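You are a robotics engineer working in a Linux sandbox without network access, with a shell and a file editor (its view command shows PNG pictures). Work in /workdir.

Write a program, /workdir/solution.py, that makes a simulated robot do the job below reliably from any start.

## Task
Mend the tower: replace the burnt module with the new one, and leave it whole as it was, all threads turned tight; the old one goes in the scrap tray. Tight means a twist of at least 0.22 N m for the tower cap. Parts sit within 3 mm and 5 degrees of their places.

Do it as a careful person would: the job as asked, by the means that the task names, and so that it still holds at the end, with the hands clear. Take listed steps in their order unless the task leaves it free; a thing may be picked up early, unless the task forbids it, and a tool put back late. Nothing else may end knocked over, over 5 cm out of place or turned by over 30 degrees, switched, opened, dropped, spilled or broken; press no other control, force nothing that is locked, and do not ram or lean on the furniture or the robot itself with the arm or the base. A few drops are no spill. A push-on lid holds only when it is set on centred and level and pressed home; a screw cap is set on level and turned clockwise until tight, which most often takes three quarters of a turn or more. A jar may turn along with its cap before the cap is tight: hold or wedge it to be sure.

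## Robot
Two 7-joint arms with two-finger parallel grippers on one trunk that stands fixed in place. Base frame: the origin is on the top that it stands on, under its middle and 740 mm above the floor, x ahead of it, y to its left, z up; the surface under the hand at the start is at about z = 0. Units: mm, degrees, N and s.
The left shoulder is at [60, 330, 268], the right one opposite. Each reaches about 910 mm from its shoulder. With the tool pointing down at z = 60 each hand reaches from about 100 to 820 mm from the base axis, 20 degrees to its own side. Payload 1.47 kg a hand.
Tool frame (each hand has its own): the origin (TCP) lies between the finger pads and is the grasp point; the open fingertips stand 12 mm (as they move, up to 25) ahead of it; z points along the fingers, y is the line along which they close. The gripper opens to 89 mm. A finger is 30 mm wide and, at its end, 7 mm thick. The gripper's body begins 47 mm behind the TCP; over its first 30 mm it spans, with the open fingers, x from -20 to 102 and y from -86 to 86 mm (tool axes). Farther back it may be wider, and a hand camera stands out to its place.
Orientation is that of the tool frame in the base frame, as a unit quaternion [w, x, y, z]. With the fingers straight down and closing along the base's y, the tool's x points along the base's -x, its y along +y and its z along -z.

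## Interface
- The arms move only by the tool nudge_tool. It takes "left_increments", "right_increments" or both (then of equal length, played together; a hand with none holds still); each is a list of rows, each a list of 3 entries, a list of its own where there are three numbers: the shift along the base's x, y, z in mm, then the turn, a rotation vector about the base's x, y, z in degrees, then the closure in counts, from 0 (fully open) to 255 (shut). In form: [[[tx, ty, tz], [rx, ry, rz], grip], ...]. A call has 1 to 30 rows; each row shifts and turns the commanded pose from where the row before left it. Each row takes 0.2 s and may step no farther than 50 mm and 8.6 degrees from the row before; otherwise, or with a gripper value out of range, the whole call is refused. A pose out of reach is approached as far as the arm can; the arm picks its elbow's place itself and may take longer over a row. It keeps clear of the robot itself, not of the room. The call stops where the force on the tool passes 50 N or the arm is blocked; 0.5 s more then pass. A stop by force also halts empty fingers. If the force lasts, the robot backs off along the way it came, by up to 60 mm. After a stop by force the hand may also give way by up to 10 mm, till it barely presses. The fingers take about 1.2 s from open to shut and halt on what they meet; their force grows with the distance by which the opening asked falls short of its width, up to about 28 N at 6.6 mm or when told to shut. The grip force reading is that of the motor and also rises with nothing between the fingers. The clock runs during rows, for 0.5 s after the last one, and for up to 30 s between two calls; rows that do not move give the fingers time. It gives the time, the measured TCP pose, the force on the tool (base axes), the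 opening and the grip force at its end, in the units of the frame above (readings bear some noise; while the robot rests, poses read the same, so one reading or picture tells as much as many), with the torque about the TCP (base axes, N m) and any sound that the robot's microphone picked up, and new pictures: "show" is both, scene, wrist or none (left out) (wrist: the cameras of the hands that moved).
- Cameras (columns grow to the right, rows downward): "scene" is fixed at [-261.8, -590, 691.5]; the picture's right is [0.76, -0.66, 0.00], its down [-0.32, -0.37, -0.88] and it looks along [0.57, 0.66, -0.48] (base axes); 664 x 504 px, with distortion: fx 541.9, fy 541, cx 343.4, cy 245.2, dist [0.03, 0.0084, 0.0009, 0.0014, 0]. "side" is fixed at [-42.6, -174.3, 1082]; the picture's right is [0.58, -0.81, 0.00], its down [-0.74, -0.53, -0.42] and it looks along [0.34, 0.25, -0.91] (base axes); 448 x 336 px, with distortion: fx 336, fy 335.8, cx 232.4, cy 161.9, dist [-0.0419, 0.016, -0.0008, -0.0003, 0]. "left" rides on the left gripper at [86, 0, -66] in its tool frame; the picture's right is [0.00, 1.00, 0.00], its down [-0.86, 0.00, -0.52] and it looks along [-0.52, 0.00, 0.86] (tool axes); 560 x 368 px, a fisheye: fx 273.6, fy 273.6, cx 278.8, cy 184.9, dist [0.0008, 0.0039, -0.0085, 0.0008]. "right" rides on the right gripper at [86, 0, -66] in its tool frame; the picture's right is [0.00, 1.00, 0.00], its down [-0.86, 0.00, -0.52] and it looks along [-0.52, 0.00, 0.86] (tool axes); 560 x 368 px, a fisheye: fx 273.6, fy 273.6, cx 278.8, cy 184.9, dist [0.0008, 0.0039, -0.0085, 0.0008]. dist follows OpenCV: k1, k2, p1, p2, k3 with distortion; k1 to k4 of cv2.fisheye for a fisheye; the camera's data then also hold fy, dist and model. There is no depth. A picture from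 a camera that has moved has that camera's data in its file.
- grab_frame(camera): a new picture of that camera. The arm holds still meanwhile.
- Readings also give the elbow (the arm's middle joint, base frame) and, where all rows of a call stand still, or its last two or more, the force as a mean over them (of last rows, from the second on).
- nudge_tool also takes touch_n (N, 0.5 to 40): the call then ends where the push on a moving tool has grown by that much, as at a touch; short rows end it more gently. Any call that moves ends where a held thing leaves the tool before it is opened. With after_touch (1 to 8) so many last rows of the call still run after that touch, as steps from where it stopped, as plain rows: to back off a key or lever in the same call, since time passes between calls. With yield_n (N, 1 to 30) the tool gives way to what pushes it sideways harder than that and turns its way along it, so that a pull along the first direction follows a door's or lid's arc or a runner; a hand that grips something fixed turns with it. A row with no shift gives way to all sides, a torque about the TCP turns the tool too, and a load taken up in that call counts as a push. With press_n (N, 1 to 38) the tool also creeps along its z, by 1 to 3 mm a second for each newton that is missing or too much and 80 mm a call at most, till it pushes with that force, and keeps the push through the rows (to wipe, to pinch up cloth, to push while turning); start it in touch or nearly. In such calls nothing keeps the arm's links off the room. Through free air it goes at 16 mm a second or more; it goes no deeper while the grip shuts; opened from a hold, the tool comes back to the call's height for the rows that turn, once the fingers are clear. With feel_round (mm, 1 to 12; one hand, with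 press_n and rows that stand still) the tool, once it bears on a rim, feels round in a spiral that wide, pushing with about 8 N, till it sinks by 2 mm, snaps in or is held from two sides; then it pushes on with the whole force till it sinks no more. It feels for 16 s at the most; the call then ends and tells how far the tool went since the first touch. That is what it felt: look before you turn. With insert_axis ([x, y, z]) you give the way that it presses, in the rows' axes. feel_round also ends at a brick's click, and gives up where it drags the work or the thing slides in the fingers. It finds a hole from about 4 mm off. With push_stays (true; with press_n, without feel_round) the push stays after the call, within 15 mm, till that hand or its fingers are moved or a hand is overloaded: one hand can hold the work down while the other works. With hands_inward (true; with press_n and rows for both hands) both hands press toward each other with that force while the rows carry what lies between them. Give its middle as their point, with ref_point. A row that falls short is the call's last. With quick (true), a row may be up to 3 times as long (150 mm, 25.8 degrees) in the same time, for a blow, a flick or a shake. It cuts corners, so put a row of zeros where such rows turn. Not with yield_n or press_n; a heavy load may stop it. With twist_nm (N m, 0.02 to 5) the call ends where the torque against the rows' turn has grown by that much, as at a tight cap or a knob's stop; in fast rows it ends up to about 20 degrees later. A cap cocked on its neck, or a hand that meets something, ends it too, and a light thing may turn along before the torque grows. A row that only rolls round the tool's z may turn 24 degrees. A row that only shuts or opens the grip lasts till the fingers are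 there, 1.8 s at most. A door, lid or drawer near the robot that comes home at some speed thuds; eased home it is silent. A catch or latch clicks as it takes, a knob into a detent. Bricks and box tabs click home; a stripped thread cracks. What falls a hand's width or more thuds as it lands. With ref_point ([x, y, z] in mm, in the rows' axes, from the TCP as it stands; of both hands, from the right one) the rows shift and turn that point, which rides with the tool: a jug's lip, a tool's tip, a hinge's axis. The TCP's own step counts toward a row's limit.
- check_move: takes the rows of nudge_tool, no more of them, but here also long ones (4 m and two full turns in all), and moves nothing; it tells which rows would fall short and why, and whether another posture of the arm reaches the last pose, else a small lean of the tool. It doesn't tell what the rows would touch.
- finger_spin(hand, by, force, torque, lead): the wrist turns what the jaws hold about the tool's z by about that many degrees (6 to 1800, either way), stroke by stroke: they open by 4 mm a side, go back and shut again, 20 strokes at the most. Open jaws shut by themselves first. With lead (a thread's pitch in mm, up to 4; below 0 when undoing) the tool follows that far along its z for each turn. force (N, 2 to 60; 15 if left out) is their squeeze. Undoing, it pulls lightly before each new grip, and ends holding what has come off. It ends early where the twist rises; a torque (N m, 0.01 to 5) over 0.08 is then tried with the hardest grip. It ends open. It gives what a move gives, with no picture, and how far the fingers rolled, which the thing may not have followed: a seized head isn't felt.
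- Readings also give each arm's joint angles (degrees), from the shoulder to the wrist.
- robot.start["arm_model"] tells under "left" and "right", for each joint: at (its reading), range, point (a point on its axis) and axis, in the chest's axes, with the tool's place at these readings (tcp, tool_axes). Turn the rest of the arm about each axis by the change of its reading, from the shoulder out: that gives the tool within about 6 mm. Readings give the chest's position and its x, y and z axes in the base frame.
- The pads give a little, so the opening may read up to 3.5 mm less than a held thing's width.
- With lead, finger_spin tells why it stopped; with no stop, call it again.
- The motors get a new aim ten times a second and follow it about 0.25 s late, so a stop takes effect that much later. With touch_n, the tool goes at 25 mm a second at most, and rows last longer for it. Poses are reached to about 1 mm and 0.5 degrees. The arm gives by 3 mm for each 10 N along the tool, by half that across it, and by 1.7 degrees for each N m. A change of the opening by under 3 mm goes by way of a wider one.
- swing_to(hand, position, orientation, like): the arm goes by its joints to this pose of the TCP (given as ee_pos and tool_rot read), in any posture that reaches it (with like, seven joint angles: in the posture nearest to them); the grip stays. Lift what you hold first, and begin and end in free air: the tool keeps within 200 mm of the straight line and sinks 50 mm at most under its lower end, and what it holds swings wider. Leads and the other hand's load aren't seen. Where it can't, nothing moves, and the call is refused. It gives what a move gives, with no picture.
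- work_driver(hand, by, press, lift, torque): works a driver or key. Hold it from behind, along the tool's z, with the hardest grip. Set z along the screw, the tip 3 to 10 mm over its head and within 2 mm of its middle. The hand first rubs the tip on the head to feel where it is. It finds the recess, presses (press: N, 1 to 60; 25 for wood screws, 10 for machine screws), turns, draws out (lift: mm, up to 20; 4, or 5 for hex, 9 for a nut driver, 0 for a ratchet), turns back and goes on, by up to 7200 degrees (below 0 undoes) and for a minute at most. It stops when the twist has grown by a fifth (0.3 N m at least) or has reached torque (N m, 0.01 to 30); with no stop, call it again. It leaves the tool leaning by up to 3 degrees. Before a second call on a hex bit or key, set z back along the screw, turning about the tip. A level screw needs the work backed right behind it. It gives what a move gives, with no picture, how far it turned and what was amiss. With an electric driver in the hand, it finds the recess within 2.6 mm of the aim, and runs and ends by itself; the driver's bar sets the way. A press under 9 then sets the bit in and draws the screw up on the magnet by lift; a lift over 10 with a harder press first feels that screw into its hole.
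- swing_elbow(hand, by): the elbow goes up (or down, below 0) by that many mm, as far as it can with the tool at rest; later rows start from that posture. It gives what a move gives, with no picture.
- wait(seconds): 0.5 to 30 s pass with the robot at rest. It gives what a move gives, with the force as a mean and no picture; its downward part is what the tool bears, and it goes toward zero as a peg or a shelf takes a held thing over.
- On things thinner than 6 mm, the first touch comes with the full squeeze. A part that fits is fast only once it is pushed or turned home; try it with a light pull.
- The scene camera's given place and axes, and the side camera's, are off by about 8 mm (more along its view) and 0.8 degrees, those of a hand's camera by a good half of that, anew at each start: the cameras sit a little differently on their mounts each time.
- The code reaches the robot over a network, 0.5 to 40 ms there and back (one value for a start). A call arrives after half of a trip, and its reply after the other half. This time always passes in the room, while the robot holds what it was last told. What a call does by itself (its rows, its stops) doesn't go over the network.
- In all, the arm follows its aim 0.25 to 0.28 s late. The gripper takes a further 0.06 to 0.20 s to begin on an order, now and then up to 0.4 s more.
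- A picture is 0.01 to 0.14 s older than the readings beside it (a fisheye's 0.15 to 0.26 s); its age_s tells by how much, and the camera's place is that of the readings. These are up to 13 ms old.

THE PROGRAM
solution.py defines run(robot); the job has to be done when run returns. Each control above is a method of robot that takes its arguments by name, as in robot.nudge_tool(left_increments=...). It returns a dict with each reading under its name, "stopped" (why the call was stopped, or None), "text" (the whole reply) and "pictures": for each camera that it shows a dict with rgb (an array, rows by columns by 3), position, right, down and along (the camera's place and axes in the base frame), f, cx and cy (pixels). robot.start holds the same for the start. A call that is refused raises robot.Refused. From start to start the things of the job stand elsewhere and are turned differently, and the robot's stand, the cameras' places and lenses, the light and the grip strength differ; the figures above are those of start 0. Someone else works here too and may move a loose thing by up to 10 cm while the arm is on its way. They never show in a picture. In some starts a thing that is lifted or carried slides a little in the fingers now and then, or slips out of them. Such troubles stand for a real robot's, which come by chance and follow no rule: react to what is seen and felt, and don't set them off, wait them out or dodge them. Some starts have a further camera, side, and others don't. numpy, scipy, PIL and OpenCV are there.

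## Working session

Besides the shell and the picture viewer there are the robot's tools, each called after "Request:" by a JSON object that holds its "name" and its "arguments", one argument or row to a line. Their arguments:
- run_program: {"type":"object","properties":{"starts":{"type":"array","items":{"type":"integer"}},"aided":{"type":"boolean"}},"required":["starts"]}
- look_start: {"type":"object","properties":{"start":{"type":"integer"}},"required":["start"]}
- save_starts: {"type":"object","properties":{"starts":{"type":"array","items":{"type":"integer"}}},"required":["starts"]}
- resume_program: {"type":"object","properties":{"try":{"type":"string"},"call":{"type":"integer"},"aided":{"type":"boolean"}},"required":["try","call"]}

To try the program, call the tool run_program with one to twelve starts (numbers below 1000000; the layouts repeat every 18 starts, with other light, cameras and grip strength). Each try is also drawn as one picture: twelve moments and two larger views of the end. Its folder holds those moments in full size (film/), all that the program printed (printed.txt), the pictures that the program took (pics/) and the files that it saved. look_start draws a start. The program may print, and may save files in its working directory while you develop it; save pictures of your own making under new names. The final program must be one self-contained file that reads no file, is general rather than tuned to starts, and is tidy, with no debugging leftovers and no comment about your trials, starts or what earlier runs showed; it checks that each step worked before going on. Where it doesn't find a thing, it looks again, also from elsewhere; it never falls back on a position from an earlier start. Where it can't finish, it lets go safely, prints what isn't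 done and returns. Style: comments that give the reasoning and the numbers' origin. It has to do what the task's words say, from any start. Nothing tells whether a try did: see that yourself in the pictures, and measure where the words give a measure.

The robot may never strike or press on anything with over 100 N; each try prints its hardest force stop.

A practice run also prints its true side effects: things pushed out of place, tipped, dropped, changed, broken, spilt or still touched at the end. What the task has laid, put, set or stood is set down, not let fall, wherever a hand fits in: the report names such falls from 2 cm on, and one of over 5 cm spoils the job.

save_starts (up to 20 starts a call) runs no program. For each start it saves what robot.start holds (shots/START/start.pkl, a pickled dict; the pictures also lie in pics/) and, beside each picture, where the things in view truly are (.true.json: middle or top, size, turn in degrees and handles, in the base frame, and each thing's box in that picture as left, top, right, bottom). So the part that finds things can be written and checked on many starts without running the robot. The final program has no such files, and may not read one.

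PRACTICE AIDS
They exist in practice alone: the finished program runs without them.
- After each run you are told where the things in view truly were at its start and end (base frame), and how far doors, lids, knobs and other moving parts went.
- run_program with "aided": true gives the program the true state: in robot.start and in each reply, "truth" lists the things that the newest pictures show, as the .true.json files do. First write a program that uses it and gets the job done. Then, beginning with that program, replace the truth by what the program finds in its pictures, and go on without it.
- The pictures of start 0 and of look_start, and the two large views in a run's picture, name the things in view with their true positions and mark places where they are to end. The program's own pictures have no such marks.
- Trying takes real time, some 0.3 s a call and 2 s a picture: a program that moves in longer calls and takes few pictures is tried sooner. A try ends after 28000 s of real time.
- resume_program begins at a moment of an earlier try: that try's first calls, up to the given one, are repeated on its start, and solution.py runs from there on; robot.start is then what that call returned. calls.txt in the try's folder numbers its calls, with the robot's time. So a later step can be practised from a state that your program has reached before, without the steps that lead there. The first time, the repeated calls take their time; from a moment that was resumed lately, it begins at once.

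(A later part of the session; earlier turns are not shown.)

View /workdir/v/m.png

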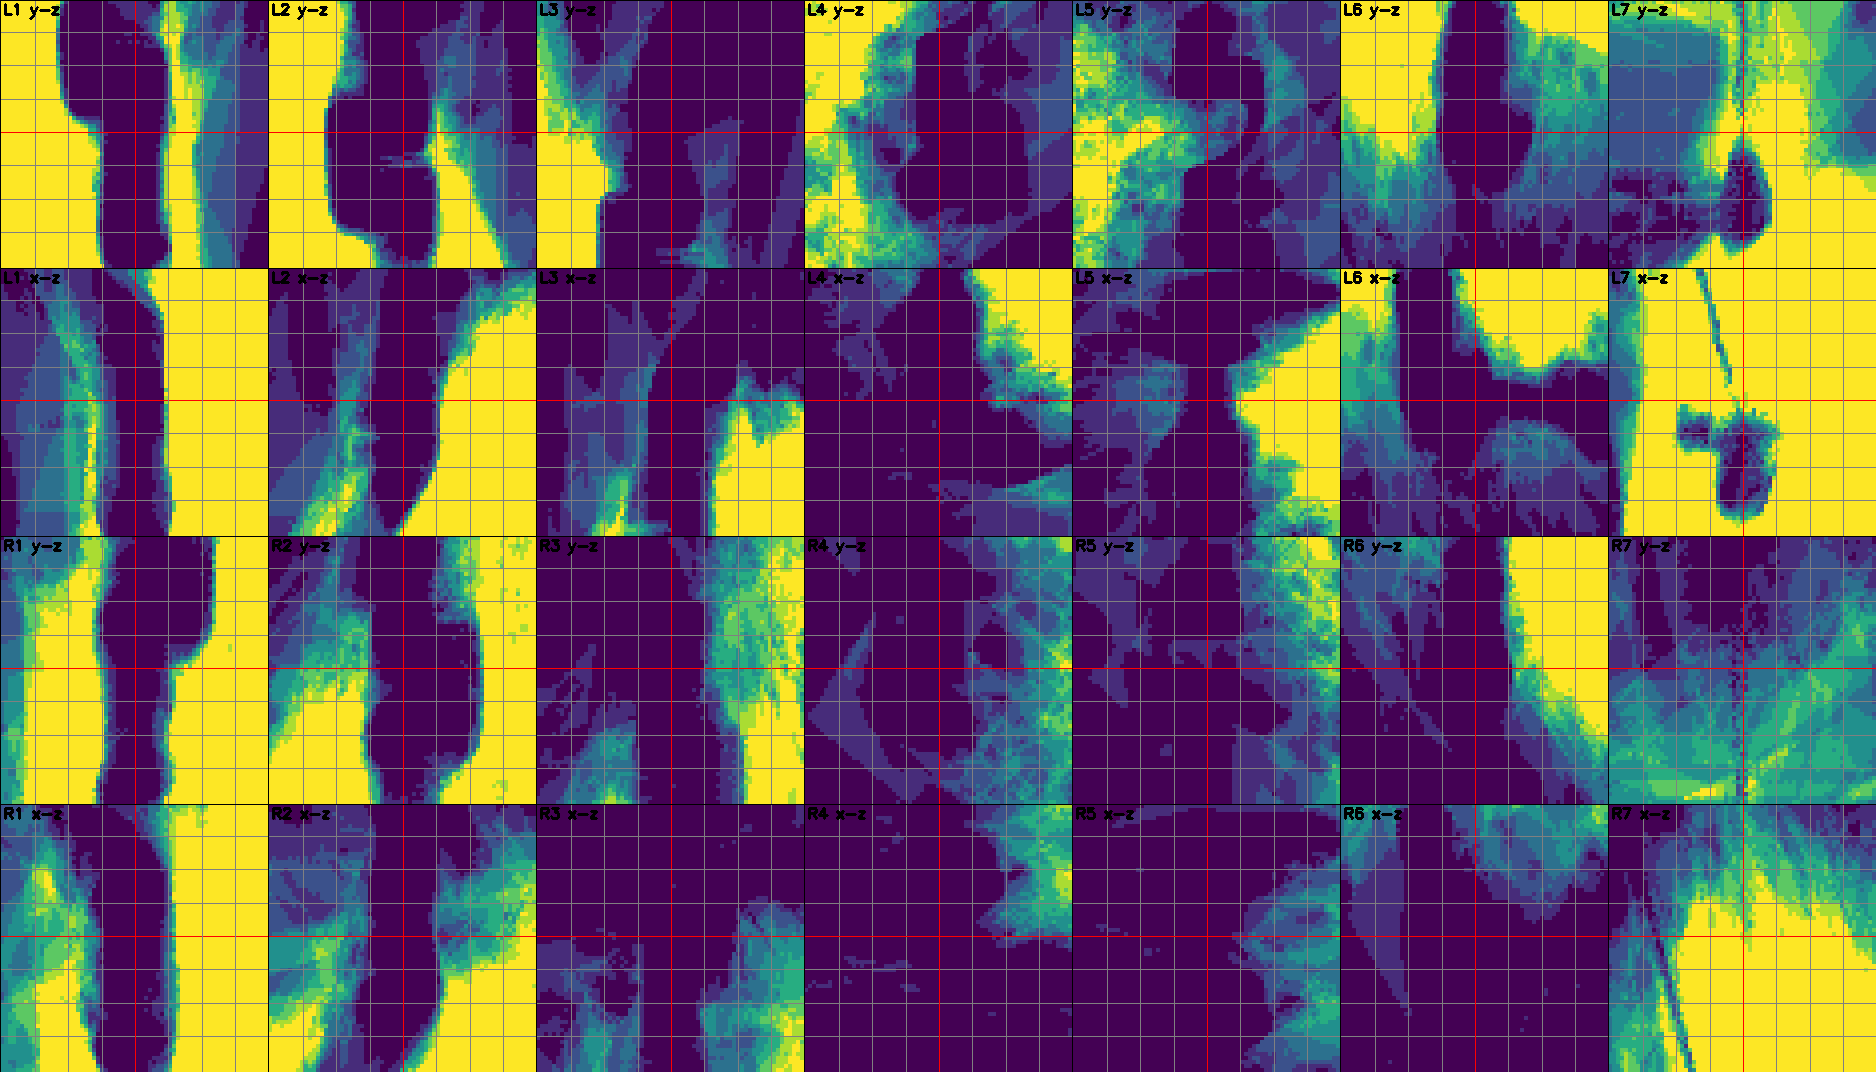

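```bash
cd /workdir && ls -la . src dev runs && cat src/a_head.py src/b_see.py
```

```text
.:
total 52
drwxr-xr-x  9 agent agent 4096 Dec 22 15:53 .
drwxr-xr-x 22 root  root  4096 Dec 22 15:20 ..
drwxr-xr-x  2 agent agent 4096 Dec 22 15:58 dev
-rw-r--r--  1 agent agent  542 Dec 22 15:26 dump.py
-rw-r--r--  1 agent agent  591 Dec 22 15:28 mont.py
drwxr-xr-x  2 agent agent 4096 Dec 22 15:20 pics
drwxr-xr-x 11 agent agent 4096 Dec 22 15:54 runs
drwxr-xr-x 58 agent agent 4096 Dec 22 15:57 shots
-rw-r--r--  1 agent agent 3477 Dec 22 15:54 solution.py
drwxr-xr-x  2 agent agent 4096 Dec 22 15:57 src
drwxr-xr-x  3 agent agent 4096 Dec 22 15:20 start0
drwxr-xr-x  2 agent agent 4096 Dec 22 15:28 v

dev:
total 37660
drwxr-xr-x 2 agent agent     4096 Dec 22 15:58 .
drwxr-xr-x 9 agent agent     4096 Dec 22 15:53 ..
-rw-r--r-- 1 agent agent     1433 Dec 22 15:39 am.py
-rw-r--r-- 1 agent agent     2861 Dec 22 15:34 base.py
-rw-r--r-- 1 agent agent      946 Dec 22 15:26 e1.py
-rw-r--r-- 1 agent agent     1561 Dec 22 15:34 e2.py
-rw-r--r-- 1 agent agent     2779 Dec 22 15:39 e3.py
-rw-r--r-- 1 agent agent     1293 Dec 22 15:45 e4.py
-rw-r--r-- 1 agent agent      616 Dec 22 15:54 e5.py
-rw-r--r-- 1 agent agent 38497792 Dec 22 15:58 hit.npy
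-rw-r--r-- 1 agent agent     1420 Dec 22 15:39 kin.py
-rw-r--r-- 1 agent agent     1520 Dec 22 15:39 t1.py
-rw-r--r-- 1 agent agent     1458 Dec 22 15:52 t2.py
-rw-r--r-- 1 agent agent      724 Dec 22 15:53 t3.py
-rw-r--r-- 1 agent agent     2851 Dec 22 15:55 t4.py
-rw-r--r-- 1 agent agent     1331 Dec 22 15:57 t5.py
-rw-r--r-- 1 agent agent      628 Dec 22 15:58 t6.py

runs:
total 44
drwxr-xr-x 11 agent agent 4096 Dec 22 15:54 .
drwxr-xr-x  9 agent agent 4096 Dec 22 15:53 ..
drwxr-xr-x  3 agent agent 4096 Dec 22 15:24 002_start13
drwxr-xr-x  4 agent agent 4096 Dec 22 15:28 004_start3
drwxr-xr-x  4 agent agent 4096 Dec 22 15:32 005_start3
drwxr-xr-x  4 agent agent 4096 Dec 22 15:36 006_start3
drwxr-xr-x  4 agent agent 4096 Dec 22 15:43 007_start3
drwxr-xr-x  4 agent agent 4096 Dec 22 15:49 008_start3
drwxr-xr-x  4 agent agent 4096 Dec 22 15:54 009_start0
drwxr-xr-x  4 agent agent 4096 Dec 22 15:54 009_start23
drwxr-xr-x  4 agent agent 4096 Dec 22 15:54 009_start24

src:
total 24
drwxr-xr-x 2 agent agent 4096 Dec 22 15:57 .
drwxr-xr-x 9 agent agent 4096 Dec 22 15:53 ..
-rw-r--r-- 1 agent agent 2819 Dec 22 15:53 a_head.py
-rw-r--r-- 1 agent agent 9716 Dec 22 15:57 b_see.py
"""Mend the signal tower: swap its burnt module for the new one.

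The tower is a foot screwed to the table, a rod, three modules that slide on the rod (from
below: green, orange, red) and a cap on the rod's thread. The burnt module is the green one,
so everything comes off, waits on the table and goes back on in the leaflet's order.

Units are mm, degrees, N and N m, in the base frame. The file has four layers: seeing
(pictures to poses), the room (what is in the way), the arms (postures and moves), the job.
"""
import itertools
from dataclasses import dataclass

import cv2
import numpy as np
from scipy import ndimage
from scipy.optimize import least_squares
from scipy.spatial.transform import Rotation

UP = np.array([0.0, 0.0, 1.0])
OTHER, TABLE, DARK, GREEN, ORANGE, RED = range(6)  # what a pixel can show

# Sizes of the parts, as measured in close pictures and by touch.
RADIUS = 25.0                                      # modules and cap alike
MODULE_STEP = 32.0                                 # foot to shoulder; the spigot adds 5
MODULE_HEIGHT, CAP_HEIGHT = 37.0, 21.0
SEAT = {"burnt": 22.0, "new": 22.0, "orange": 54.0, "red": 86.0, "cap": 118.0}  # foot heights
ROD_TOP = 132.0
RECESS = 5.0                                       # under each part, for the spigot below
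PLATE_RADIUS = 64.0                                # to the corners of the 90 mm foot plate
TRAY_SIZE, TRAY_FLOOR = np.array([140.0, 110.0, 30.0]), 4.0
THREAD_PITCH, THREAD_TURNS = 1.0, 4.0


class Trouble(Exception):
    """A step failed in a way that the job cannot go on from."""


class Retry(Exception):
    """A step failed, but after a fresh look it can be planned and tried again."""


def unit(v):
    return v / np.maximum(np.linalg.norm(v, axis=-1, keepdims=True), 1e-9)


def turn(vector):
    """The rotation matrix of a rotation vector in degrees."""
    return Rotation.from_rotvec(vector, degrees=True).as_matrix()


def turn_between(start, end):
    """The rotation vector, in degrees and base axes, that takes one orientation to another."""
    return Rotation.from_matrix(end @ np.swapaxes(start, -1, -2)).as_rotvec(degrees=True)


def angle(a, b):
    return float(np.degrees(np.arccos(np.clip(np.dot(a, b), -1, 1))))


def frame(axis):
    """Some orientation whose z is the given axis."""
    x = unit(np.cross([0, 1, 0] if abs(axis[1]) < 0.9 else [1, 0, 0], axis))
    return np.column_stack([x, np.cross(axis, x), axis])


def at_height(point, z):
    return np.array([point[0], point[1], z], float)


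def flat_distance(a, b):
    return np.linalg.norm(np.asarray(a)[..., :2] - np.asarray(b)[..., :2], axis=-1)


def toward(azimuth):
    a = np.radians(azimuth)
    return np.stack([np.cos(a), np.sin(a), np.zeros_like(a)], -1)


def azimuth_of(v):
    return float(np.degrees(np.arctan2(v[1], v[0])))


# ------------------------------------------------------------------------------ seeing

def label_pixels(rgb):
    """Sort a picture's pixels by colour, whatever the camera's cast and exposure."""
    smooth = cv2.GaussianBlur(rgb, (0, 0), 0.7)
    high, low = smooth.max(2), smooth.min(2)
    # The robot, the wall and the paper are white, so the pale pixels tell the cast.
    pale = smooth[(low > 0.8 * high) & (high > 130) & (high < 250)]
    if len(pale) > 300:
        white = np.median(pale, 0)
        smooth = smooth * (white.mean() / white)
    hue, sat, value = cv2.split(cv2.cvtColor(smooth, cv2.COLOR_RGB2HSV))
    labels = np.full(hue.shape, OTHER, np.uint8)
    blue = (hue > 195) & (hue < 224) & (sat > 0.18)
    light = np.median(value[blue]) if blue.sum() > 1000 else 140.0  # the table tells the exposure
    labels[value < 0.95 * light] = DARK
    labels[blue & (value * sat > 0.13 * light)] = TABLE
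    vivid = value * sat > 0.13 * light
    labels[vivid & (hue > 95) & (hue < 172) & (sat > 0.3)] = GREEN
    labels[vivid & (hue > 18) & (hue < 50) & (sat > 0.4)] = ORANGE
    labels[vivid & ((hue > 335) | (hue < 13)) & (sat > 0.38)] = RED
    return labels


class View:
    """One picture with its camera: from points to pixels and back."""

    def __init__(self, picture, mount=np.zeros(6)):
        self.rgb = np.asarray(picture["rgb"], np.float32)
        self.labels = label_pixels(self.rgb)
        self.focal = np.array([picture["f"], picture.get("fy", picture["f"])], float)
        self.middle = np.array([picture["cx"], picture["cy"]], float)
        self.fisheye = picture.get("model") == "fisheye"
        self.dist = np.asarray(picture.get("dist", np.zeros(5)), float)
        axes = np.column_stack([picture["right"], picture["down"], picture["along"]])
        self.given = np.array(picture["position"], float), Rotation.from_matrix(axes).as_matrix()
        self.remount(mount)

    def remount(self, mount):
        """Correct the given pose by a shift and a turn in the camera's own axes."""
        position, axes = self.given
        self.position, self.axes = position + axes @ mount[:3], axes @ turn(mount[3:])

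    def project(self, points):
        """Pixels of points; those behind the camera or far out of view land at -1e4."""
        x, y, z = np.moveaxis((points - self.position) @ self.axes, -1, 0)
        off_axis = np.hypot(x, y) + 1e-9
        k = self.dist
        if self.fisheye:
            theta = np.arctan2(off_axis, z)
            t = theta * theta
            scale = theta * (1 + t * (k[0] + t * (k[1] + t * (k[2] + t * k[3])))) / off_axis
            u, v, valid = x * scale, y * scale, theta < 1.04  # the lens's dark rim begins at 60 deg
        else:
            valid = z > 0.8 * off_axis
            x, y = x / np.maximum(z, 1.0), y / np.maximum(z, 1.0)
            t = x * x + y * y
            scale = 1 + t * (k[0] + t * (k[1] + t * k[4]))
            u = x * scale + 2 * k[2] * x * y + k[3] * (t + 2 * x * x)
            v = y * scale + k[2] * (t + 2 * y * y) + 2 * k[3] * x * y
        return np.where(valid[..., None], np.stack([u, v], -1) * self.focal + self.middle, -1e4)

    def rays(self, pixels):
        """Unit directions through pixels."""
        plain = ((np.asarray(pixels, float) - self.middle) / self.focal).reshape(-1, 1, 2)
        undistort = cv2.fisheye.undistortPoints if self.fisheye else cv2.undistortPoints
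        plain = undistort(plain, np.eye(3), self.dist)[:, 0]
        return unit(np.column_stack([plain, np.ones(len(plain))])) @ self.axes.T

    def on_level(self, pixels, z):
        """Where the rays through pixels reach a height; NaN for those that do not go down."""
        rays = self.rays(pixels)
        fall = np.where(rays[:, 2] < -0.05, rays[:, 2], np.nan)
        return self.position + rays * ((z - self.position[2]) / fall)[:, None]

    def read(self, image, pixels, outside):
        """The values of a picture-sized array at pixels."""
        u, v = np.moveaxis(np.rint(pixels).astype(int), -1, 0)
        inside = (u >= 0) & (v >= 0) & (u < image.shape[1]) & (v < image.shape[0])
        return np.where(inside, image[v * inside, u * inside], outside)

    def shows(self, points):
        return self.read(np.ones(self.labels.shape, bool), self.project(points), False)

    def scale_at(self, point):
        """Pixels per mm at a point."""
        return self.focal[0] / np.linalg.norm(point - self.position)

    def blobs(self, label, least):
        """The pixel lists of the patches of one colour."""
        mask = cv2.morphologyEx(np.uint8(self.labels == label), cv2.MORPH_CLOSE, np.ones((3, 3)))
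        count, index, stats, _ = cv2.connectedComponentsWithStats(mask)
        return [np.argwhere(index == i)[:, ::-1] for i in range(1, count) if stats[i, 4] >= least]


# A shape is a stack of cylinders on one axis: (from height, to height, radius, colour).
def module_shape(colour, foot=0.0):
    return [(foot, foot + DIM[0], DIM[1], DARK),
            (foot + DIM[0], foot + DIM[2], DIM[3], colour),
            (foot + DIM[2], foot + DIM[4], DIM[5], DARK)]


def cap_shape(foot=0.0):
    return [(foot, foot + DIM[6], DIM[7], DARK), (foot + DIM[6], foot + CAP_HEIGHT, DIM[8], DARK)]


DIM = [6.0, 25.0, 32.0, 25.0, 37.0, 17.5, 17.0, 25.0, 21.5]


def cast(shape, foot, axis, origin, rays):
    """The colour that each ray meets first on a shape, OTHER where it misses."""
    basis = frame(axis)
    o, d = (origin - foot) @ basis, rays @ basis
    rise = np.where(np.abs(d[:, 2]) < 1e-9, 1e-9, d[:, 2])
    a, b = (d[:, :2] ** 2).sum(1) + 1e-12, d[:, :2] @ o[:2]
    nearest, colours = np.full(len(rays), np.inf), np.full(len(rays), OTHER)
    for low, high, radius, colour in shape:
        square = b * b - a * (o[:2] @ o[:2] - radius ** 2)
        root = np.sqrt(np.maximum(square, 0))
        ends = (low - o[2]) / rise, (high - o[2]) / rise
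        enter = np.maximum((-b - root) / a, np.minimum(*ends))
        leave = np.minimum((-b + root) / a, np.maximum(*ends))
        hit = (square > 0) & (enter < leave) & (enter > 0) & (enter < nearest)
        nearest[hit], colours[hit] = enter[hit], colour
    return colours


def outline(view, shape, foot, axis, colours):
    """Where the wanted colours of a shape end in a view: points, outward normals, colours."""
    basis = frame(axis)
    eye = (view.position - foot) @ basis
    ring = toward(np.arange(0, 360, 6.0))
    points, tangents = [], []
    for low, high, radius, _ in shape:
        for z in (low, high):
            points.append(radius * ring + z * UP)
            tangents.append(np.cross(UP, ring))
        if np.hypot(*eye[:2]) > radius:
            grazing = np.degrees(np.arccos(radius / np.hypot(*eye[:2])))
            heights = np.arange(low + 1, high, 2.0)[:, None] * UP
            for side in (-grazing, grazing):
                points.append(radius * toward(azimuth_of(eye) + side) + heights)
                tangents.append(np.tile(UP, (len(heights), 1)))
    points, tangents = foot + np.vstack(points) @ basis.T, np.vstack(tangents) @ basis.T
    # A point lies on a border if rays 0.12 mm to either side of it meet different colours.
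    across = 0.12 * unit(np.cross(tangents, points - view.position))
    one, other = (cast(shape, foot, axis, view.position, points + s - view.position)
                  for s in (across, -across))
    colour = np.maximum(one, other)
    outward = np.where((one > other)[:, None], -across, across)
    keep = (one != other) & np.isin(colour, colours) & view.shows(points)
    points, pixels = points[keep], view.project(points[keep])
    along = unit(view.project(points + 0.1 * tangents[keep]) - pixels)
    normals = along[:, ::-1] * [1, -1]
    sign = np.sign(((view.project(points + outward[keep]) - pixels) * normals).sum(1))
    return points, normals * sign[:, None], colour[keep]


def match_edges(view, shape, foot, axis, colours, reach):
    """Pair outline points with the real borders within reach pixels of them.

    Gives the points, their normals, the borders' pixels and the share of points paired.
    """
    points, normals, colour = outline(view, shape, foot, axis, colours)
    if not len(points):
        return points, normals, normals, 0.0
    pixels, rows = view.project(points), np.arange(len(points))
    steps = np.arange(-reach - 3, reach + 4)
    inside = view.read(view.labels, pixels[:, None] + steps[:, None] * normals[:, None], OTHER)
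    inside = (inside == colour[:, None]).astype(float)
    drop = ndimage.correlate1d(inside, [0.5, 1, 1, -1, -1, -0.5], axis=1, mode="nearest")
    best = np.argmax(drop - 0.8 * np.abs(steps) / reach, axis=1)
    border = pixels + (steps[best] - 0.5)[:, None] * normals
    # Labels bleed by a pixel or so. The true border is where the colour is half changed,
    # which the area under the blend from the inner to the outer colour tells.
    for _ in range(3):
        line = np.float32(border[:, None] + np.linspace(-2, 2, 9)[:, None] * normals[:, None])
        profile = cv2.remap(view.rgb, line[..., 0], line[..., 1], cv2.INTER_LINEAR)
        contrast = profile[:, 0] - profile[:, -1]
        blend = np.einsum("nsc,nc->ns", profile - profile[:, -1:], contrast)
        blend = np.clip(blend / ((contrast ** 2).sum(1, keepdims=True) + 1), 0, 1)
        border = border + (0.5 * blend.sum(1) - 2.25)[:, None] * normals
    keep = (drop[rows, best] >= 2) & (np.linalg.norm(contrast, axis=1) > 15)
    return points[keep], normals[keep], border[keep], keep.mean()


def soften(errors, scale):
    """Residuals whose squares grow only slowly beyond scale, so that stray edges count little."""
    return np.sign(errors) * scale * np.sqrt(np.log1p((errors / scale) ** 2))
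```

```bash
cd /workdir && cat dev/base.py dev/kin.py dev/t4.py mont.py dump.py
```

```text
import numpy as np, cv2, pickle, time
from scipy.spatial.transform import Rotation as Rot
Z=np.array([0,0,1.])
def Rq(q): return Rot.from_quat([q[1],q[2],q[3],q[0]]).as_matrix()
def qR(R):
    q=Rot.from_matrix(R).as_quat(); return [float(q[3]),float(q[0]),float(q[1]),float(q[2])]
def ori(head,lean=0):
    """head: azimuth the camera looks toward; lean: fingers tip toward that azimuth"""
    return Rot.from_euler('z',head,degrees=True).as_matrix()@Rot.from_euler('y',180-lean,degrees=True).as_matrix()
class B:
    def __init__(s,robot):
        s.r=robot; s.last=robot.start
        s.p={h:np.array(s.last[h+'_ee_pos'],float) for h in('left','right')}
        s.R={h:Rq(s.last[h+'_tool_rot']) for h in('left','right')}
        s.g={h:(0 if s.last[h+'_opening']>80 else 255) for h in('left','right')}
        s.n=0
    def pos(s,h): return np.array(s.last[h+'_ee_pos'],float)
    def rot(s,h): return Rq(s.last[h+'_tool_rot'])
    def sync(s,h): s.p[h]=s.pos(h); s.R[h]=s.rot(h)
    def rows(s,h,p,R,g,step=35,astep=7):
        d=p-s.p[h]; rv=Rot.from_matrix(R@s.R[h].T).as_rotvec(degrees=True)
        n=max(1,int(np.ceil(max(np.linalg.norm(d)/step,np.linalg.norm(rv)/astep))))
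        return [[(d/n).tolist(),(rv/n).tolist(),int(g)] for i in range(n)]
    def move(s,h,p=None,R=None,g=None,step=35,astep=7,still=0,v=False,quiet=False,**kw):
        p=s.p[h] if p is None else np.array(p,float); R=s.R[h] if R is None else R
        if g is not None: s.g[h]=g
        rows=s.rows(h,p,R,s.g[h],step,astep)+[[[0,0,0],[0,0,0],int(s.g[h])]]*still
        for i in range(0,len(rows),30):
            s.last=s.r.nudge_tool(**{h+'_increments':rows[i:i+30]},**kw)
            if s.last['stopped']: break
        s.p[h]=p; s.R[h]=R
        L=s.last
        e=s.pos(h)-p; ea=Rot.from_matrix(s.rot(h)@R.T).as_rotvec(degrees=True)
        if not quiet or L['stopped']: print(L['time_s'],'to',p.round(1),'err',e.round(1),ea.round(1),'F',L.get(h+'_mean force',L[h+'_ft_force']),'T',L[h+'_wrist_torque'],'o',L[h+'_opening'],(L['stopped'] or '')[:80])
        extra=[l for l in L['text'].split('\n') if not l.startswith(('left_','right_','chest','time_s','pictures','stop')) and 'joints allow' not in l]
        if extra: print('    ',extra)
        if v: print(L['text'])
        if L['stopped'] or np.linalg.norm(e)>5: s.sync(h)
        return L
    def pic(s,cam,name):
        r=s.r.grab_frame(camera=cam); P=r['pictures'][cam]
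        P=dict(P); P['reading']={k:v for k,v in s.last.items() if k not in('pictures','text','arm_model')}; P['truth']=r.get('truth')
        pickle.dump(P,open(f'{name}.pkl','wb')); cv2.imwrite(f'{name}.png',P['rgb'][:,:,::-1])
        return r
def tr(r,*names):
    for t in r.get('truth') or []:
        if any(n in t['name'] for n in names): print('      truth',t['name'],t.get('centre'),t.get('yaw'),t.get('tilt'),t.get('foot_top_z'))
def rodrigues(axis,ang):
    K=np.array([[0,-axis[2],axis[1]],[axis[2],0,-axis[0]],[-axis[1],axis[0],0]])
    a=np.radians(ang)[...,None,None]
    return np.eye(3)+np.sin(a)*K+(1-np.cos(a))*(K@K)
class Kin:
    def __init__(s,m,chest):
        s.at=np.array(m['at']); s.lim=np.array(m['range']); s.pt=np.array(m['point'])+chest
        s.ax=np.array(m['axis']); s.ax/=np.linalg.norm(s.ax,axis=1)[:,None]
        s.tcp=np.array(m['tcp'])+chest; s.R0=Rot.from_matrix(np.array(m['tool_axes']).T).as_matrix()
    def fk(s,q):
        q=np.atleast_2d(q); n=len(q); R=np.tile(np.eye(3),(n,1,1)); t=np.zeros((n,3)); P=[];A=[]
        for j in range(7):
            p=R@s.pt[j]+t; P.append(p); A.append(R@s.ax[j])
            R=R@rodrigues(s.ax[j],q[:,j]-s.at[j]); t=p-R@s.pt[j]
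        return R@s.tcp+t,R@s.R0,np.stack(P,1),np.stack(A,1)
    def ik(s,q,p,R,it=30,L=300.):
        q=np.array(np.atleast_2d(q),float)
        for i in range(it):
            t,Rt,P,A=s.fk(q)
            e=np.hstack([(p-t)/L,Rot.from_matrix(R@Rt.transpose(0,2,1)).as_rotvec()])
            J=np.concatenate([np.cross(A,t[:,None]-P)/L,A],2).transpose(0,2,1)
            dq=np.degrees((J.transpose(0,2,1)@np.linalg.solve(J@J.transpose(0,2,1)+1e-3*np.eye(6),e[...,None]))[...,0])
            dq*=np.minimum(1,25/np.maximum(np.abs(dq).max(1),1e-9))[:,None]
            q=np.clip(q+dq,s.lim[:,0],s.lim[:,1])
        return q,np.linalg.norm(e,axis=1)*L
exec(open('src/a_head.py').read()); exec(open('src/b_see.py').read())
import pickle,glob,sys
np.set_printoptions(suppress=True,precision=2,linewidth=200)
def tower(n):
    lift=0 if n==4 else 0.2
    s=[(6,22,25,DARK)]+sum([module_shape(c,z+lift*i) for i,(c,z) in enumerate(((GREEN,22),(ORANGE,54),(RED,86))[:n])],[])
    return s+(cap_shape(118) if n==4 else [(27,132,3,TABLE)])
S=[('004','a4',4),('004','a6',4),('004','a7',4),('004','a8',4),('004','a9',4),('006','b4',3),('006','b5',3),('006','b2',3),('006','b9',2),('006','b10',2),('006','b11',2),('007','c4',1),('007','c5',1),('007','c6',1)]
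RUN=sys.argv[1]; S=[(0,f'k{i}',4) for i in (2,3,4,5,6,8,9,10)]
V=[]
for r,f,n in S:
    P=pickle.load(open(f'{RUN}/{f}.pkl','rb'))
    if len(sys.argv)>2:
        rd=P['reading']; q=rd['right_tool_rot']; R=Rotation.from_quat(q[1:]+q[:1]).as_matrix()
        P['position']=rd['right_ee_pos']+R@[87.4,0,-66]; P['right']=R@[0,1,0]; P['down']=R@[-.8562,0,-.5167]; P['along']=R@[-.5167,0,.8562]
    V.append((View(P),n,f))
T=np.array([t for t in P['truth'] if t['name']=='tower cap'][0]['centre'])*[1,1,0]; x=np.r_[np.zeros(6),DIM]; D0=np.array(DIM)
COL=(GREEN,ORANGE,RED,DARK)
for reach in (16,10,6,4,3,3):
    for v,n,f in V: v.remount(x[:6])
    M=[match_edges(v,tower(n),T,UP,COL,reach) for v,n,f in V]
    M=[[a[m[0][:,2]>23] for a in m[:3]]+[m[3]] for m in M]
    def res(m):
        out=[]
        for (v,n,f),(p,nr,px,_) in zip(V,M):
            v.remount(m); out.append(soften(((v.project(p)-px)*nr).sum(1),max(reach/5,.5)))
        return np.concatenate(out)
    r=least_squares(res,x[:6],diff_step=None); x[:6]=r.x; print(reach,r.x,np.std(r.fun))
import collections
G=collections.defaultdict(list); ims=[]
for (v,n,f),(p,nr,px,sh) in zip(V,M):
    v.remount(x[:6])
    r=least_squares(lambda d:soften(((v.project(p+d)-px)*nr).sum(1),.6),np.zeros(3))
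    r2=least_squares(lambda d:soften(((v.project(p+[*d,0])-px)*nr).sum(1),.6),np.zeros(2))
    print(f,len(p),round(sh,2),r.x,r2.x,np.std(r.fun).round(2))
    e=-((v.project(p)-px)*nr).sum(1)/np.array([v.scale_at(q) for q in p])
    side=((p-T)[:,:2]@unit((v.position-T)[:2]))
    for q,ee,sd in zip(p,e,side):
        z=q[2]; rr=round(flat_distance(q,T),1); zz=round((z-23)%32+1) if z<124 else round(z)
        if zz in(6,32,5,137,139): G[(zz,rr,'near' if sd>0 else 'far')].append(ee)
        else: G[(0 if z<118 else 100,rr,'sil')].append(ee)
    im=cv2.resize(v.rgb[:,:,::-1].astype(np.uint8),None,fx=3,fy=3,interpolation=cv2.INTER_CUBIC)
    for u in px: cv2.circle(im,tuple(np.int32(u*3+1.5)),1,(255,255,0),-1)
    for u in v.project(p): im[int(u[1]*3+1.5),int(u[0]*3+1.5)]=(255,255,255)
    if f in('k2','k4','k6','k10'): ims.append(im[250:,570:1030])
for k in sorted(G): len(G[k])>20 and print(k,len(G[k]),np.median(G[k]).round(2),np.std(G[k]).round(2))
cv2.imwrite('v/m.png',np.hstack(ims))
import sys,cv2,numpy as np
# usage: mont.py out cols scale files...
out,cols,sc=sys.argv[1],int(sys.argv[2]),float(sys.argv[3])
ims=[]
for f in sys.argv[4:]:
    im=cv2.imread(f)
    if ims: im=cv2.resize(im,(ims[0].shape[1],ims[0].shape[0]),interpolation=cv2.INTER_CUBIC)
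    else: im=cv2.resize(im,None,fx=sc,fy=sc,interpolation=cv2.INTER_CUBIC if sc>=1 else cv2.INTER_AREA)
    cv2.putText(im,f.split('/')[-1][:-4],(5,20),0,0.6,(0,255,255),2); ims.append(im)
while len(ims)%cols: ims.append(ims[0]*0)
cv2.imwrite(out,np.vstack([np.hstack(ims[i:i+cols]) for i in range(0,len(ims),cols)]))
import pickle,json,glob,sys
for s in map(int,sys.argv[1:]):
    d=pickle.load(open(f'shots/{s}/start.pkl','rb')); P=d['pictures']
    T={}
    for f in glob.glob(f'shots/{s}/pics/*.true.json'):
        for t in json.load(open(f))['things']: T[t['name']]=t
    g=lambda n:([int(x) for x in (T[n].get('centre') or T[n]['top'])]+[int(T[n]['yaw'])]) if n in T else None
    print(s,s%18,'side' in P,'burnt',g('burnt module'),'new',g('new module'),'tray',g('scrap'),'leaf',g('tower leaflet'),P['scene']['position'],P['left']['f'],P['right']['f'])
```

View /workdir/start0/pics/000_scene.png

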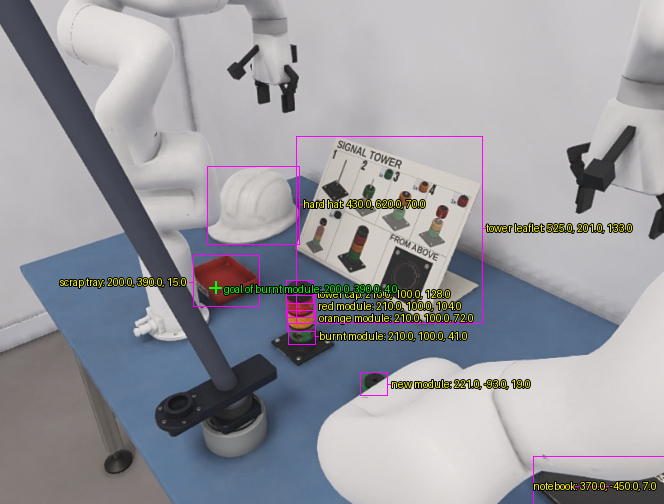

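```bash
cd /workdir && ls shots/0 shots/0/pics && cat shots/0/pics/*scene.true.json | python3 -c "
import json,sys
d=json.load(sys.stdin)
for t in d['things']: print(t)
print({k:v for k,v in d.items() if k!='things'})
" && python3 -c "
import pickle
d=pickle.load(open('shots/0/start.pkl','rb'))
for k,v in d.items():
    if k=='pictures':
        for c,p in v.items(): print(c,{a:b for a,b in p.items() if a!='rgb'})
    else: print(k,v)
"; python3 mont.py v/m.png 6 0.5 $(for i in $(seq 0 17); do ls shots/$i/pics/*scene.png; done)
```

```text
shots/0:
pics
start.pkl

shots/0/pics:
000_left.json
000_left.png
000_left.true.json
000_right.json
000_right.png
000_right.true.json
000_scene.json
000_scene.png
000_scene.true.json
000_side.json
000_side.png
000_side.true.json
{'name': 'new module', 'centre': [221.0, -93.0, 19.0], 'size': [50.0, 50.0, 37.0], 'yaw': 39.0, 'tilt': 0, 'foot_top_z': [0.0, 37.0], 'box': [360, 372, 387, 395]}
{'name': 'orange module', 'centre': [210.0, 100.0, 72.0], 'size': [50.0, 50.0, 37.0], 'yaw': -90.0, 'tilt': 0, 'foot_top_z': [54.0, 91.0], 'box': [287, 310, 315, 331]}
{'name': 'red module', 'centre': [210.0, 100.0, 104.0], 'size': [50.0, 50.0, 37.0], 'yaw': -90.0, 'tilt': 0, 'foot_top_z': [86.0, 123.0], 'box': [286, 295, 314, 317]}
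{'name': 'tower cap', 'centre': [210.0, 100.0, 128.0], 'size': [50.0, 50.0, 21.0], 'yaw': -90.0, 'tilt': 0, 'foot_top_z': [118.0, 139.0], 'box': [286, 280, 313, 303]}
{'name': 'burnt module', 'centre': [210.0, 100.0, 41.0], 'size': [50.0, 50.0, 37.0], 'yaw': -90.0, 'tilt': 0, 'foot_top_z': [22.0, 59.0], 'box': [288, 323, 315, 344]}
{'name': 'scrap', 'top': [200.0, 390.0, 4.0], 'size': [134.0, 104.0], 'yaw': -90.0}
{'name': 'hard hat', 'centre': [430.0, 620.0, 70.0], 'size': [225.0, 286.0, 140.0], 'yaw': -70.0, 'tilt': 0, 'foot_top_z': [0.0, 141.0], 'box': [207, 166, 299, 244]}
{'name': 'notebook', 'centre': [370.0, -450.0, 7.0], 'size': [155.0, 210.0, 13.0], 'yaw': -96.0, 'tilt': 0, 'foot_top_z': [0.0, 13.0], 'box': [533, 456, 695, 512]}
{'name': 'tower leaflet', 'centre': [525.0, 201.0, 133.0], 'size': [420.0, 193.0, 265.0], 'yaw': -87.0, 'tilt': 0, 'foot_top_z': [0.0, 265.0], 'box': [296, 136, 482, 323]}
{'name': 'scrap tray', 'centre': [200.0, 390.0, 15.0], 'size': [140.0, 110.0, 30.0], 'yaw': -90.0, 'tilt': 0, 'foot_top_z': [0.0, 30.0], 'box': [193, 255, 259, 306]}
{'time_s': 0.0}
stopped None
text time_s: 0.0
left_ee_pos: [421.7, 452.0, 369.6]
left_tool_rot: [0.0, 0.0, 1.0, 0.0]
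left_ft_force: [0.0, 1.3, -0.8]
left_wrist_torque: [-0.03, -0.01, -0.01]
left_opening: 89.0
left_grip_force: 0.0
left_joint angles: [-59.2, -22.2, 31.9, 111.8, 11.5, 87.4, 150.2]
left_elbow: [46.7, 255.3, 555.2]
right_ee_pos: [434.0, -330.1, 369.8]
right_tool_rot: [0.0, 0.0, 1.0, 0.0]
right_ft_force: [-0.4, 0.4, -0.4]
right_wrist_torque: [-0.02, 0.01, -0.02]
right_opening: 88.8
right_grip_force: 0.0
right_joint angles: [88.8, -51.6, -52.0, 109.9, -39.5, 104.0, -140.9]
right_elbow: [98.4, -542.1, 475.3]
chest position: [-0.1, 0.1, 267.9]
chest axes: [[1.0, 0.0, 0.0], [0.0, 1.0, 0.0], [0.0, 0.0, 1.0]]
time_s 0.0
left_ee_pos [421.7, 452.0, 369.6]
left_tool_rot [0.0, 0.0, 1.0, 0.0]
left_ft_force [0.0, 1.3, -0.8]
left_wrist_torque [-0.03, -0.01, -0.01]
left_opening 89.0
left_grip_force 0.0
left_joint angles [-59.2, -22.2, 31.9, 111.8, 11.5, 87.4, 150.2]
left_elbow [46.7, 255.3, 555.2]
right_ee_pos [434.0, -330.1, 369.8]
right_tool_rot [0.0, 0.0, 1.0, 0.0]
right_ft_force [-0.4, 0.4, -0.4]
right_wrist_torque [-0.02, 0.01, -0.02]
right_opening 88.8
right_grip_force 0.0
right_joint angles [88.8, -51.6, -52.0, 109.9, -39.5, 104.0, -140.9]
right_elbow [98.4, -542.1, 475.3]
chest position [-0.1, 0.1, 267.9]
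chest axes [[1.0, 0.0, 0.0], [0.0, 1.0, 0.0], [0.0, 0.0, 1.0]]
scene {'position': array([-261.8, -590. ,  691.5]), 'right': array([ 0.7555, -0.6551,  0.    ]), 'down': array([-0.3167, -0.3652, -0.8754]), 'along': array([ 0.5735,  0.6614, -0.4834]), 'f': 541.9, 'cx': 343.4, 'cy': 245.2, 'fy': 541.0, 'dist': array([0.03  , 0.0084, 0.0009, 0.0014, 0.    ]), 'model': 'radial', 'age_s': 0.036}
right {'position': array([ 346.3, -330.2,  435.5]), 'right': array([2.e-04, 1.e+00, 2.e-04]), 'down': array([ 8.562e-01, -3.000e-04,  5.167e-01]), 'along': array([ 0.5167,  0.    , -0.8562]), 'f': 273.6, 'cx': 278.8, 'cy': 184.9, 'fy': 273.6, 'dist': array([ 0.0008,  0.0039, -0.0085,  0.0008]), 'model': 'fisheye', 'age_s': 0.179}
left {'position': array([335.7, 452. , 436.4]), 'right': array([ 2.e-04,  1.e+00, -4.e-04]), 'down': array([ 0.8561, -0.    ,  0.5168]), 'along': array([ 5.168e-01, -4.000e-04, -8.561e-01]), 'f': 273.6, 'cx': 278.8, 'cy': 184.9, 'fy': 273.6, 'dist': array([ 0.0008,  0.0039, -0.0085,  0.0008]), 'model': 'fisheye', 'age_s': 0.216}
side {'position': array([ -42.6, -174.3, 1082. ]), 'right': array([ 0.5818, -0.8133,  0.    ]), 'down': array([-0.7375, -0.5276, -0.4216]), 'along': array([ 0.3429,  0.2453, -0.9068]), 'f': 336.0, 'cx': 232.4, 'cy': 161.9, 'fy': 335.8, 'dist': array([-0.0419,  0.016 , -0.0008, -0.0003,  0.    ]), 'model': 'radial', 'age_s': 0.015}
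arm_model {'left': {'at': [-59.21, -22.21, 31.92, 111.78, 11.54, 87.39, 150.22], 'range': [[-175.0, 175.0], [-116.0, 118.0], [-175.0, 175.0], [-3.0, 181.0], [-175.0, 175.0], [-95.0, 178.0], [-175.0, 175.0]], 'point': [[60.0, 330.0, 0.0], [60.0, 330.0, 0.0], [3.3, 234.8, 271.3], [48.3, 256.1, 288.1], [355.9, 414.3, 348.4], [355.9, 414.3, 348.4], [421.9, 452.0, 251.4]], 'axis': [[0.0, 0.0, -1.0], [-0.8591, 0.5118, 0.0], [0.1935, 0.3247, -0.9258], [-0.4787, 0.8549, 0.1998], [-0.8671, -0.4961, 0.0456], [-0.4966, 0.868, 0.0], [0.0, 0.0, 1.0]], 'slides': [False, False, False, False, False, False, False], 'tcp': [421.9, 452.0, 101.6], 'tool_axes': [[-1.0, 0.0001, 0.0], [0.0001, 1.0, 0.0], [0.0, 0.0, -1.0]]}, 'right': {'at': [88.82, -51.55, -51.97, 109.92, -39.47, 103.98, -140.9], 'range': [[-175.0, 175.0], [-116.0, 118.0], [-175.0, 175.0], [-3.0, 181.0], [-175.0, 175.0], [-95.0, 178.0], [-175.0, 175.0]], 'point': [[60.0, -330.0, 0.0], [60.0, -330.0, 0.0], [55.3, -559.4, 182.2], [97.0, -540.2, 207.6], [374.9, -378.0, 348.4], [374.9, -378.0, 348.4], [433.9, -330.1, 251.4]], 'axis': [[0.0, 0.0, 1.0], [-0.9998, 0.0205, 0.0], [-0.0161, -0.783, 0.6218], [-0.6059, 0.5023, 0.6169], [0.7532, 0.6117, 0.2418], [-0.6304, 0.7763, 0.0], [0.0002, 0.0002, -1.0]], 'slides': [False, False, False, False, False, False, False], 'tcp': [433.9, -330.0, 101.6], 'tool_axes': [[-1.0, 0.0003, -0.0002], [0.0003, 1.0, 0.0002], [0.0002, 0.0002, -1.0]]}}
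```

```bash
cd /workdir && python3 mont.py v/m.png 4 1 $(for i in 0 1 2 3 5 7 8 10 12 13 15 17; do ls shots/$i/pics/*side.png; done); python3 mont.py v/m2.png 3 0.95 $(for i in 1 2 7 8 13 17; do ls shots/$i/pics/*scene.png; done)
```

```text
(no output)
```

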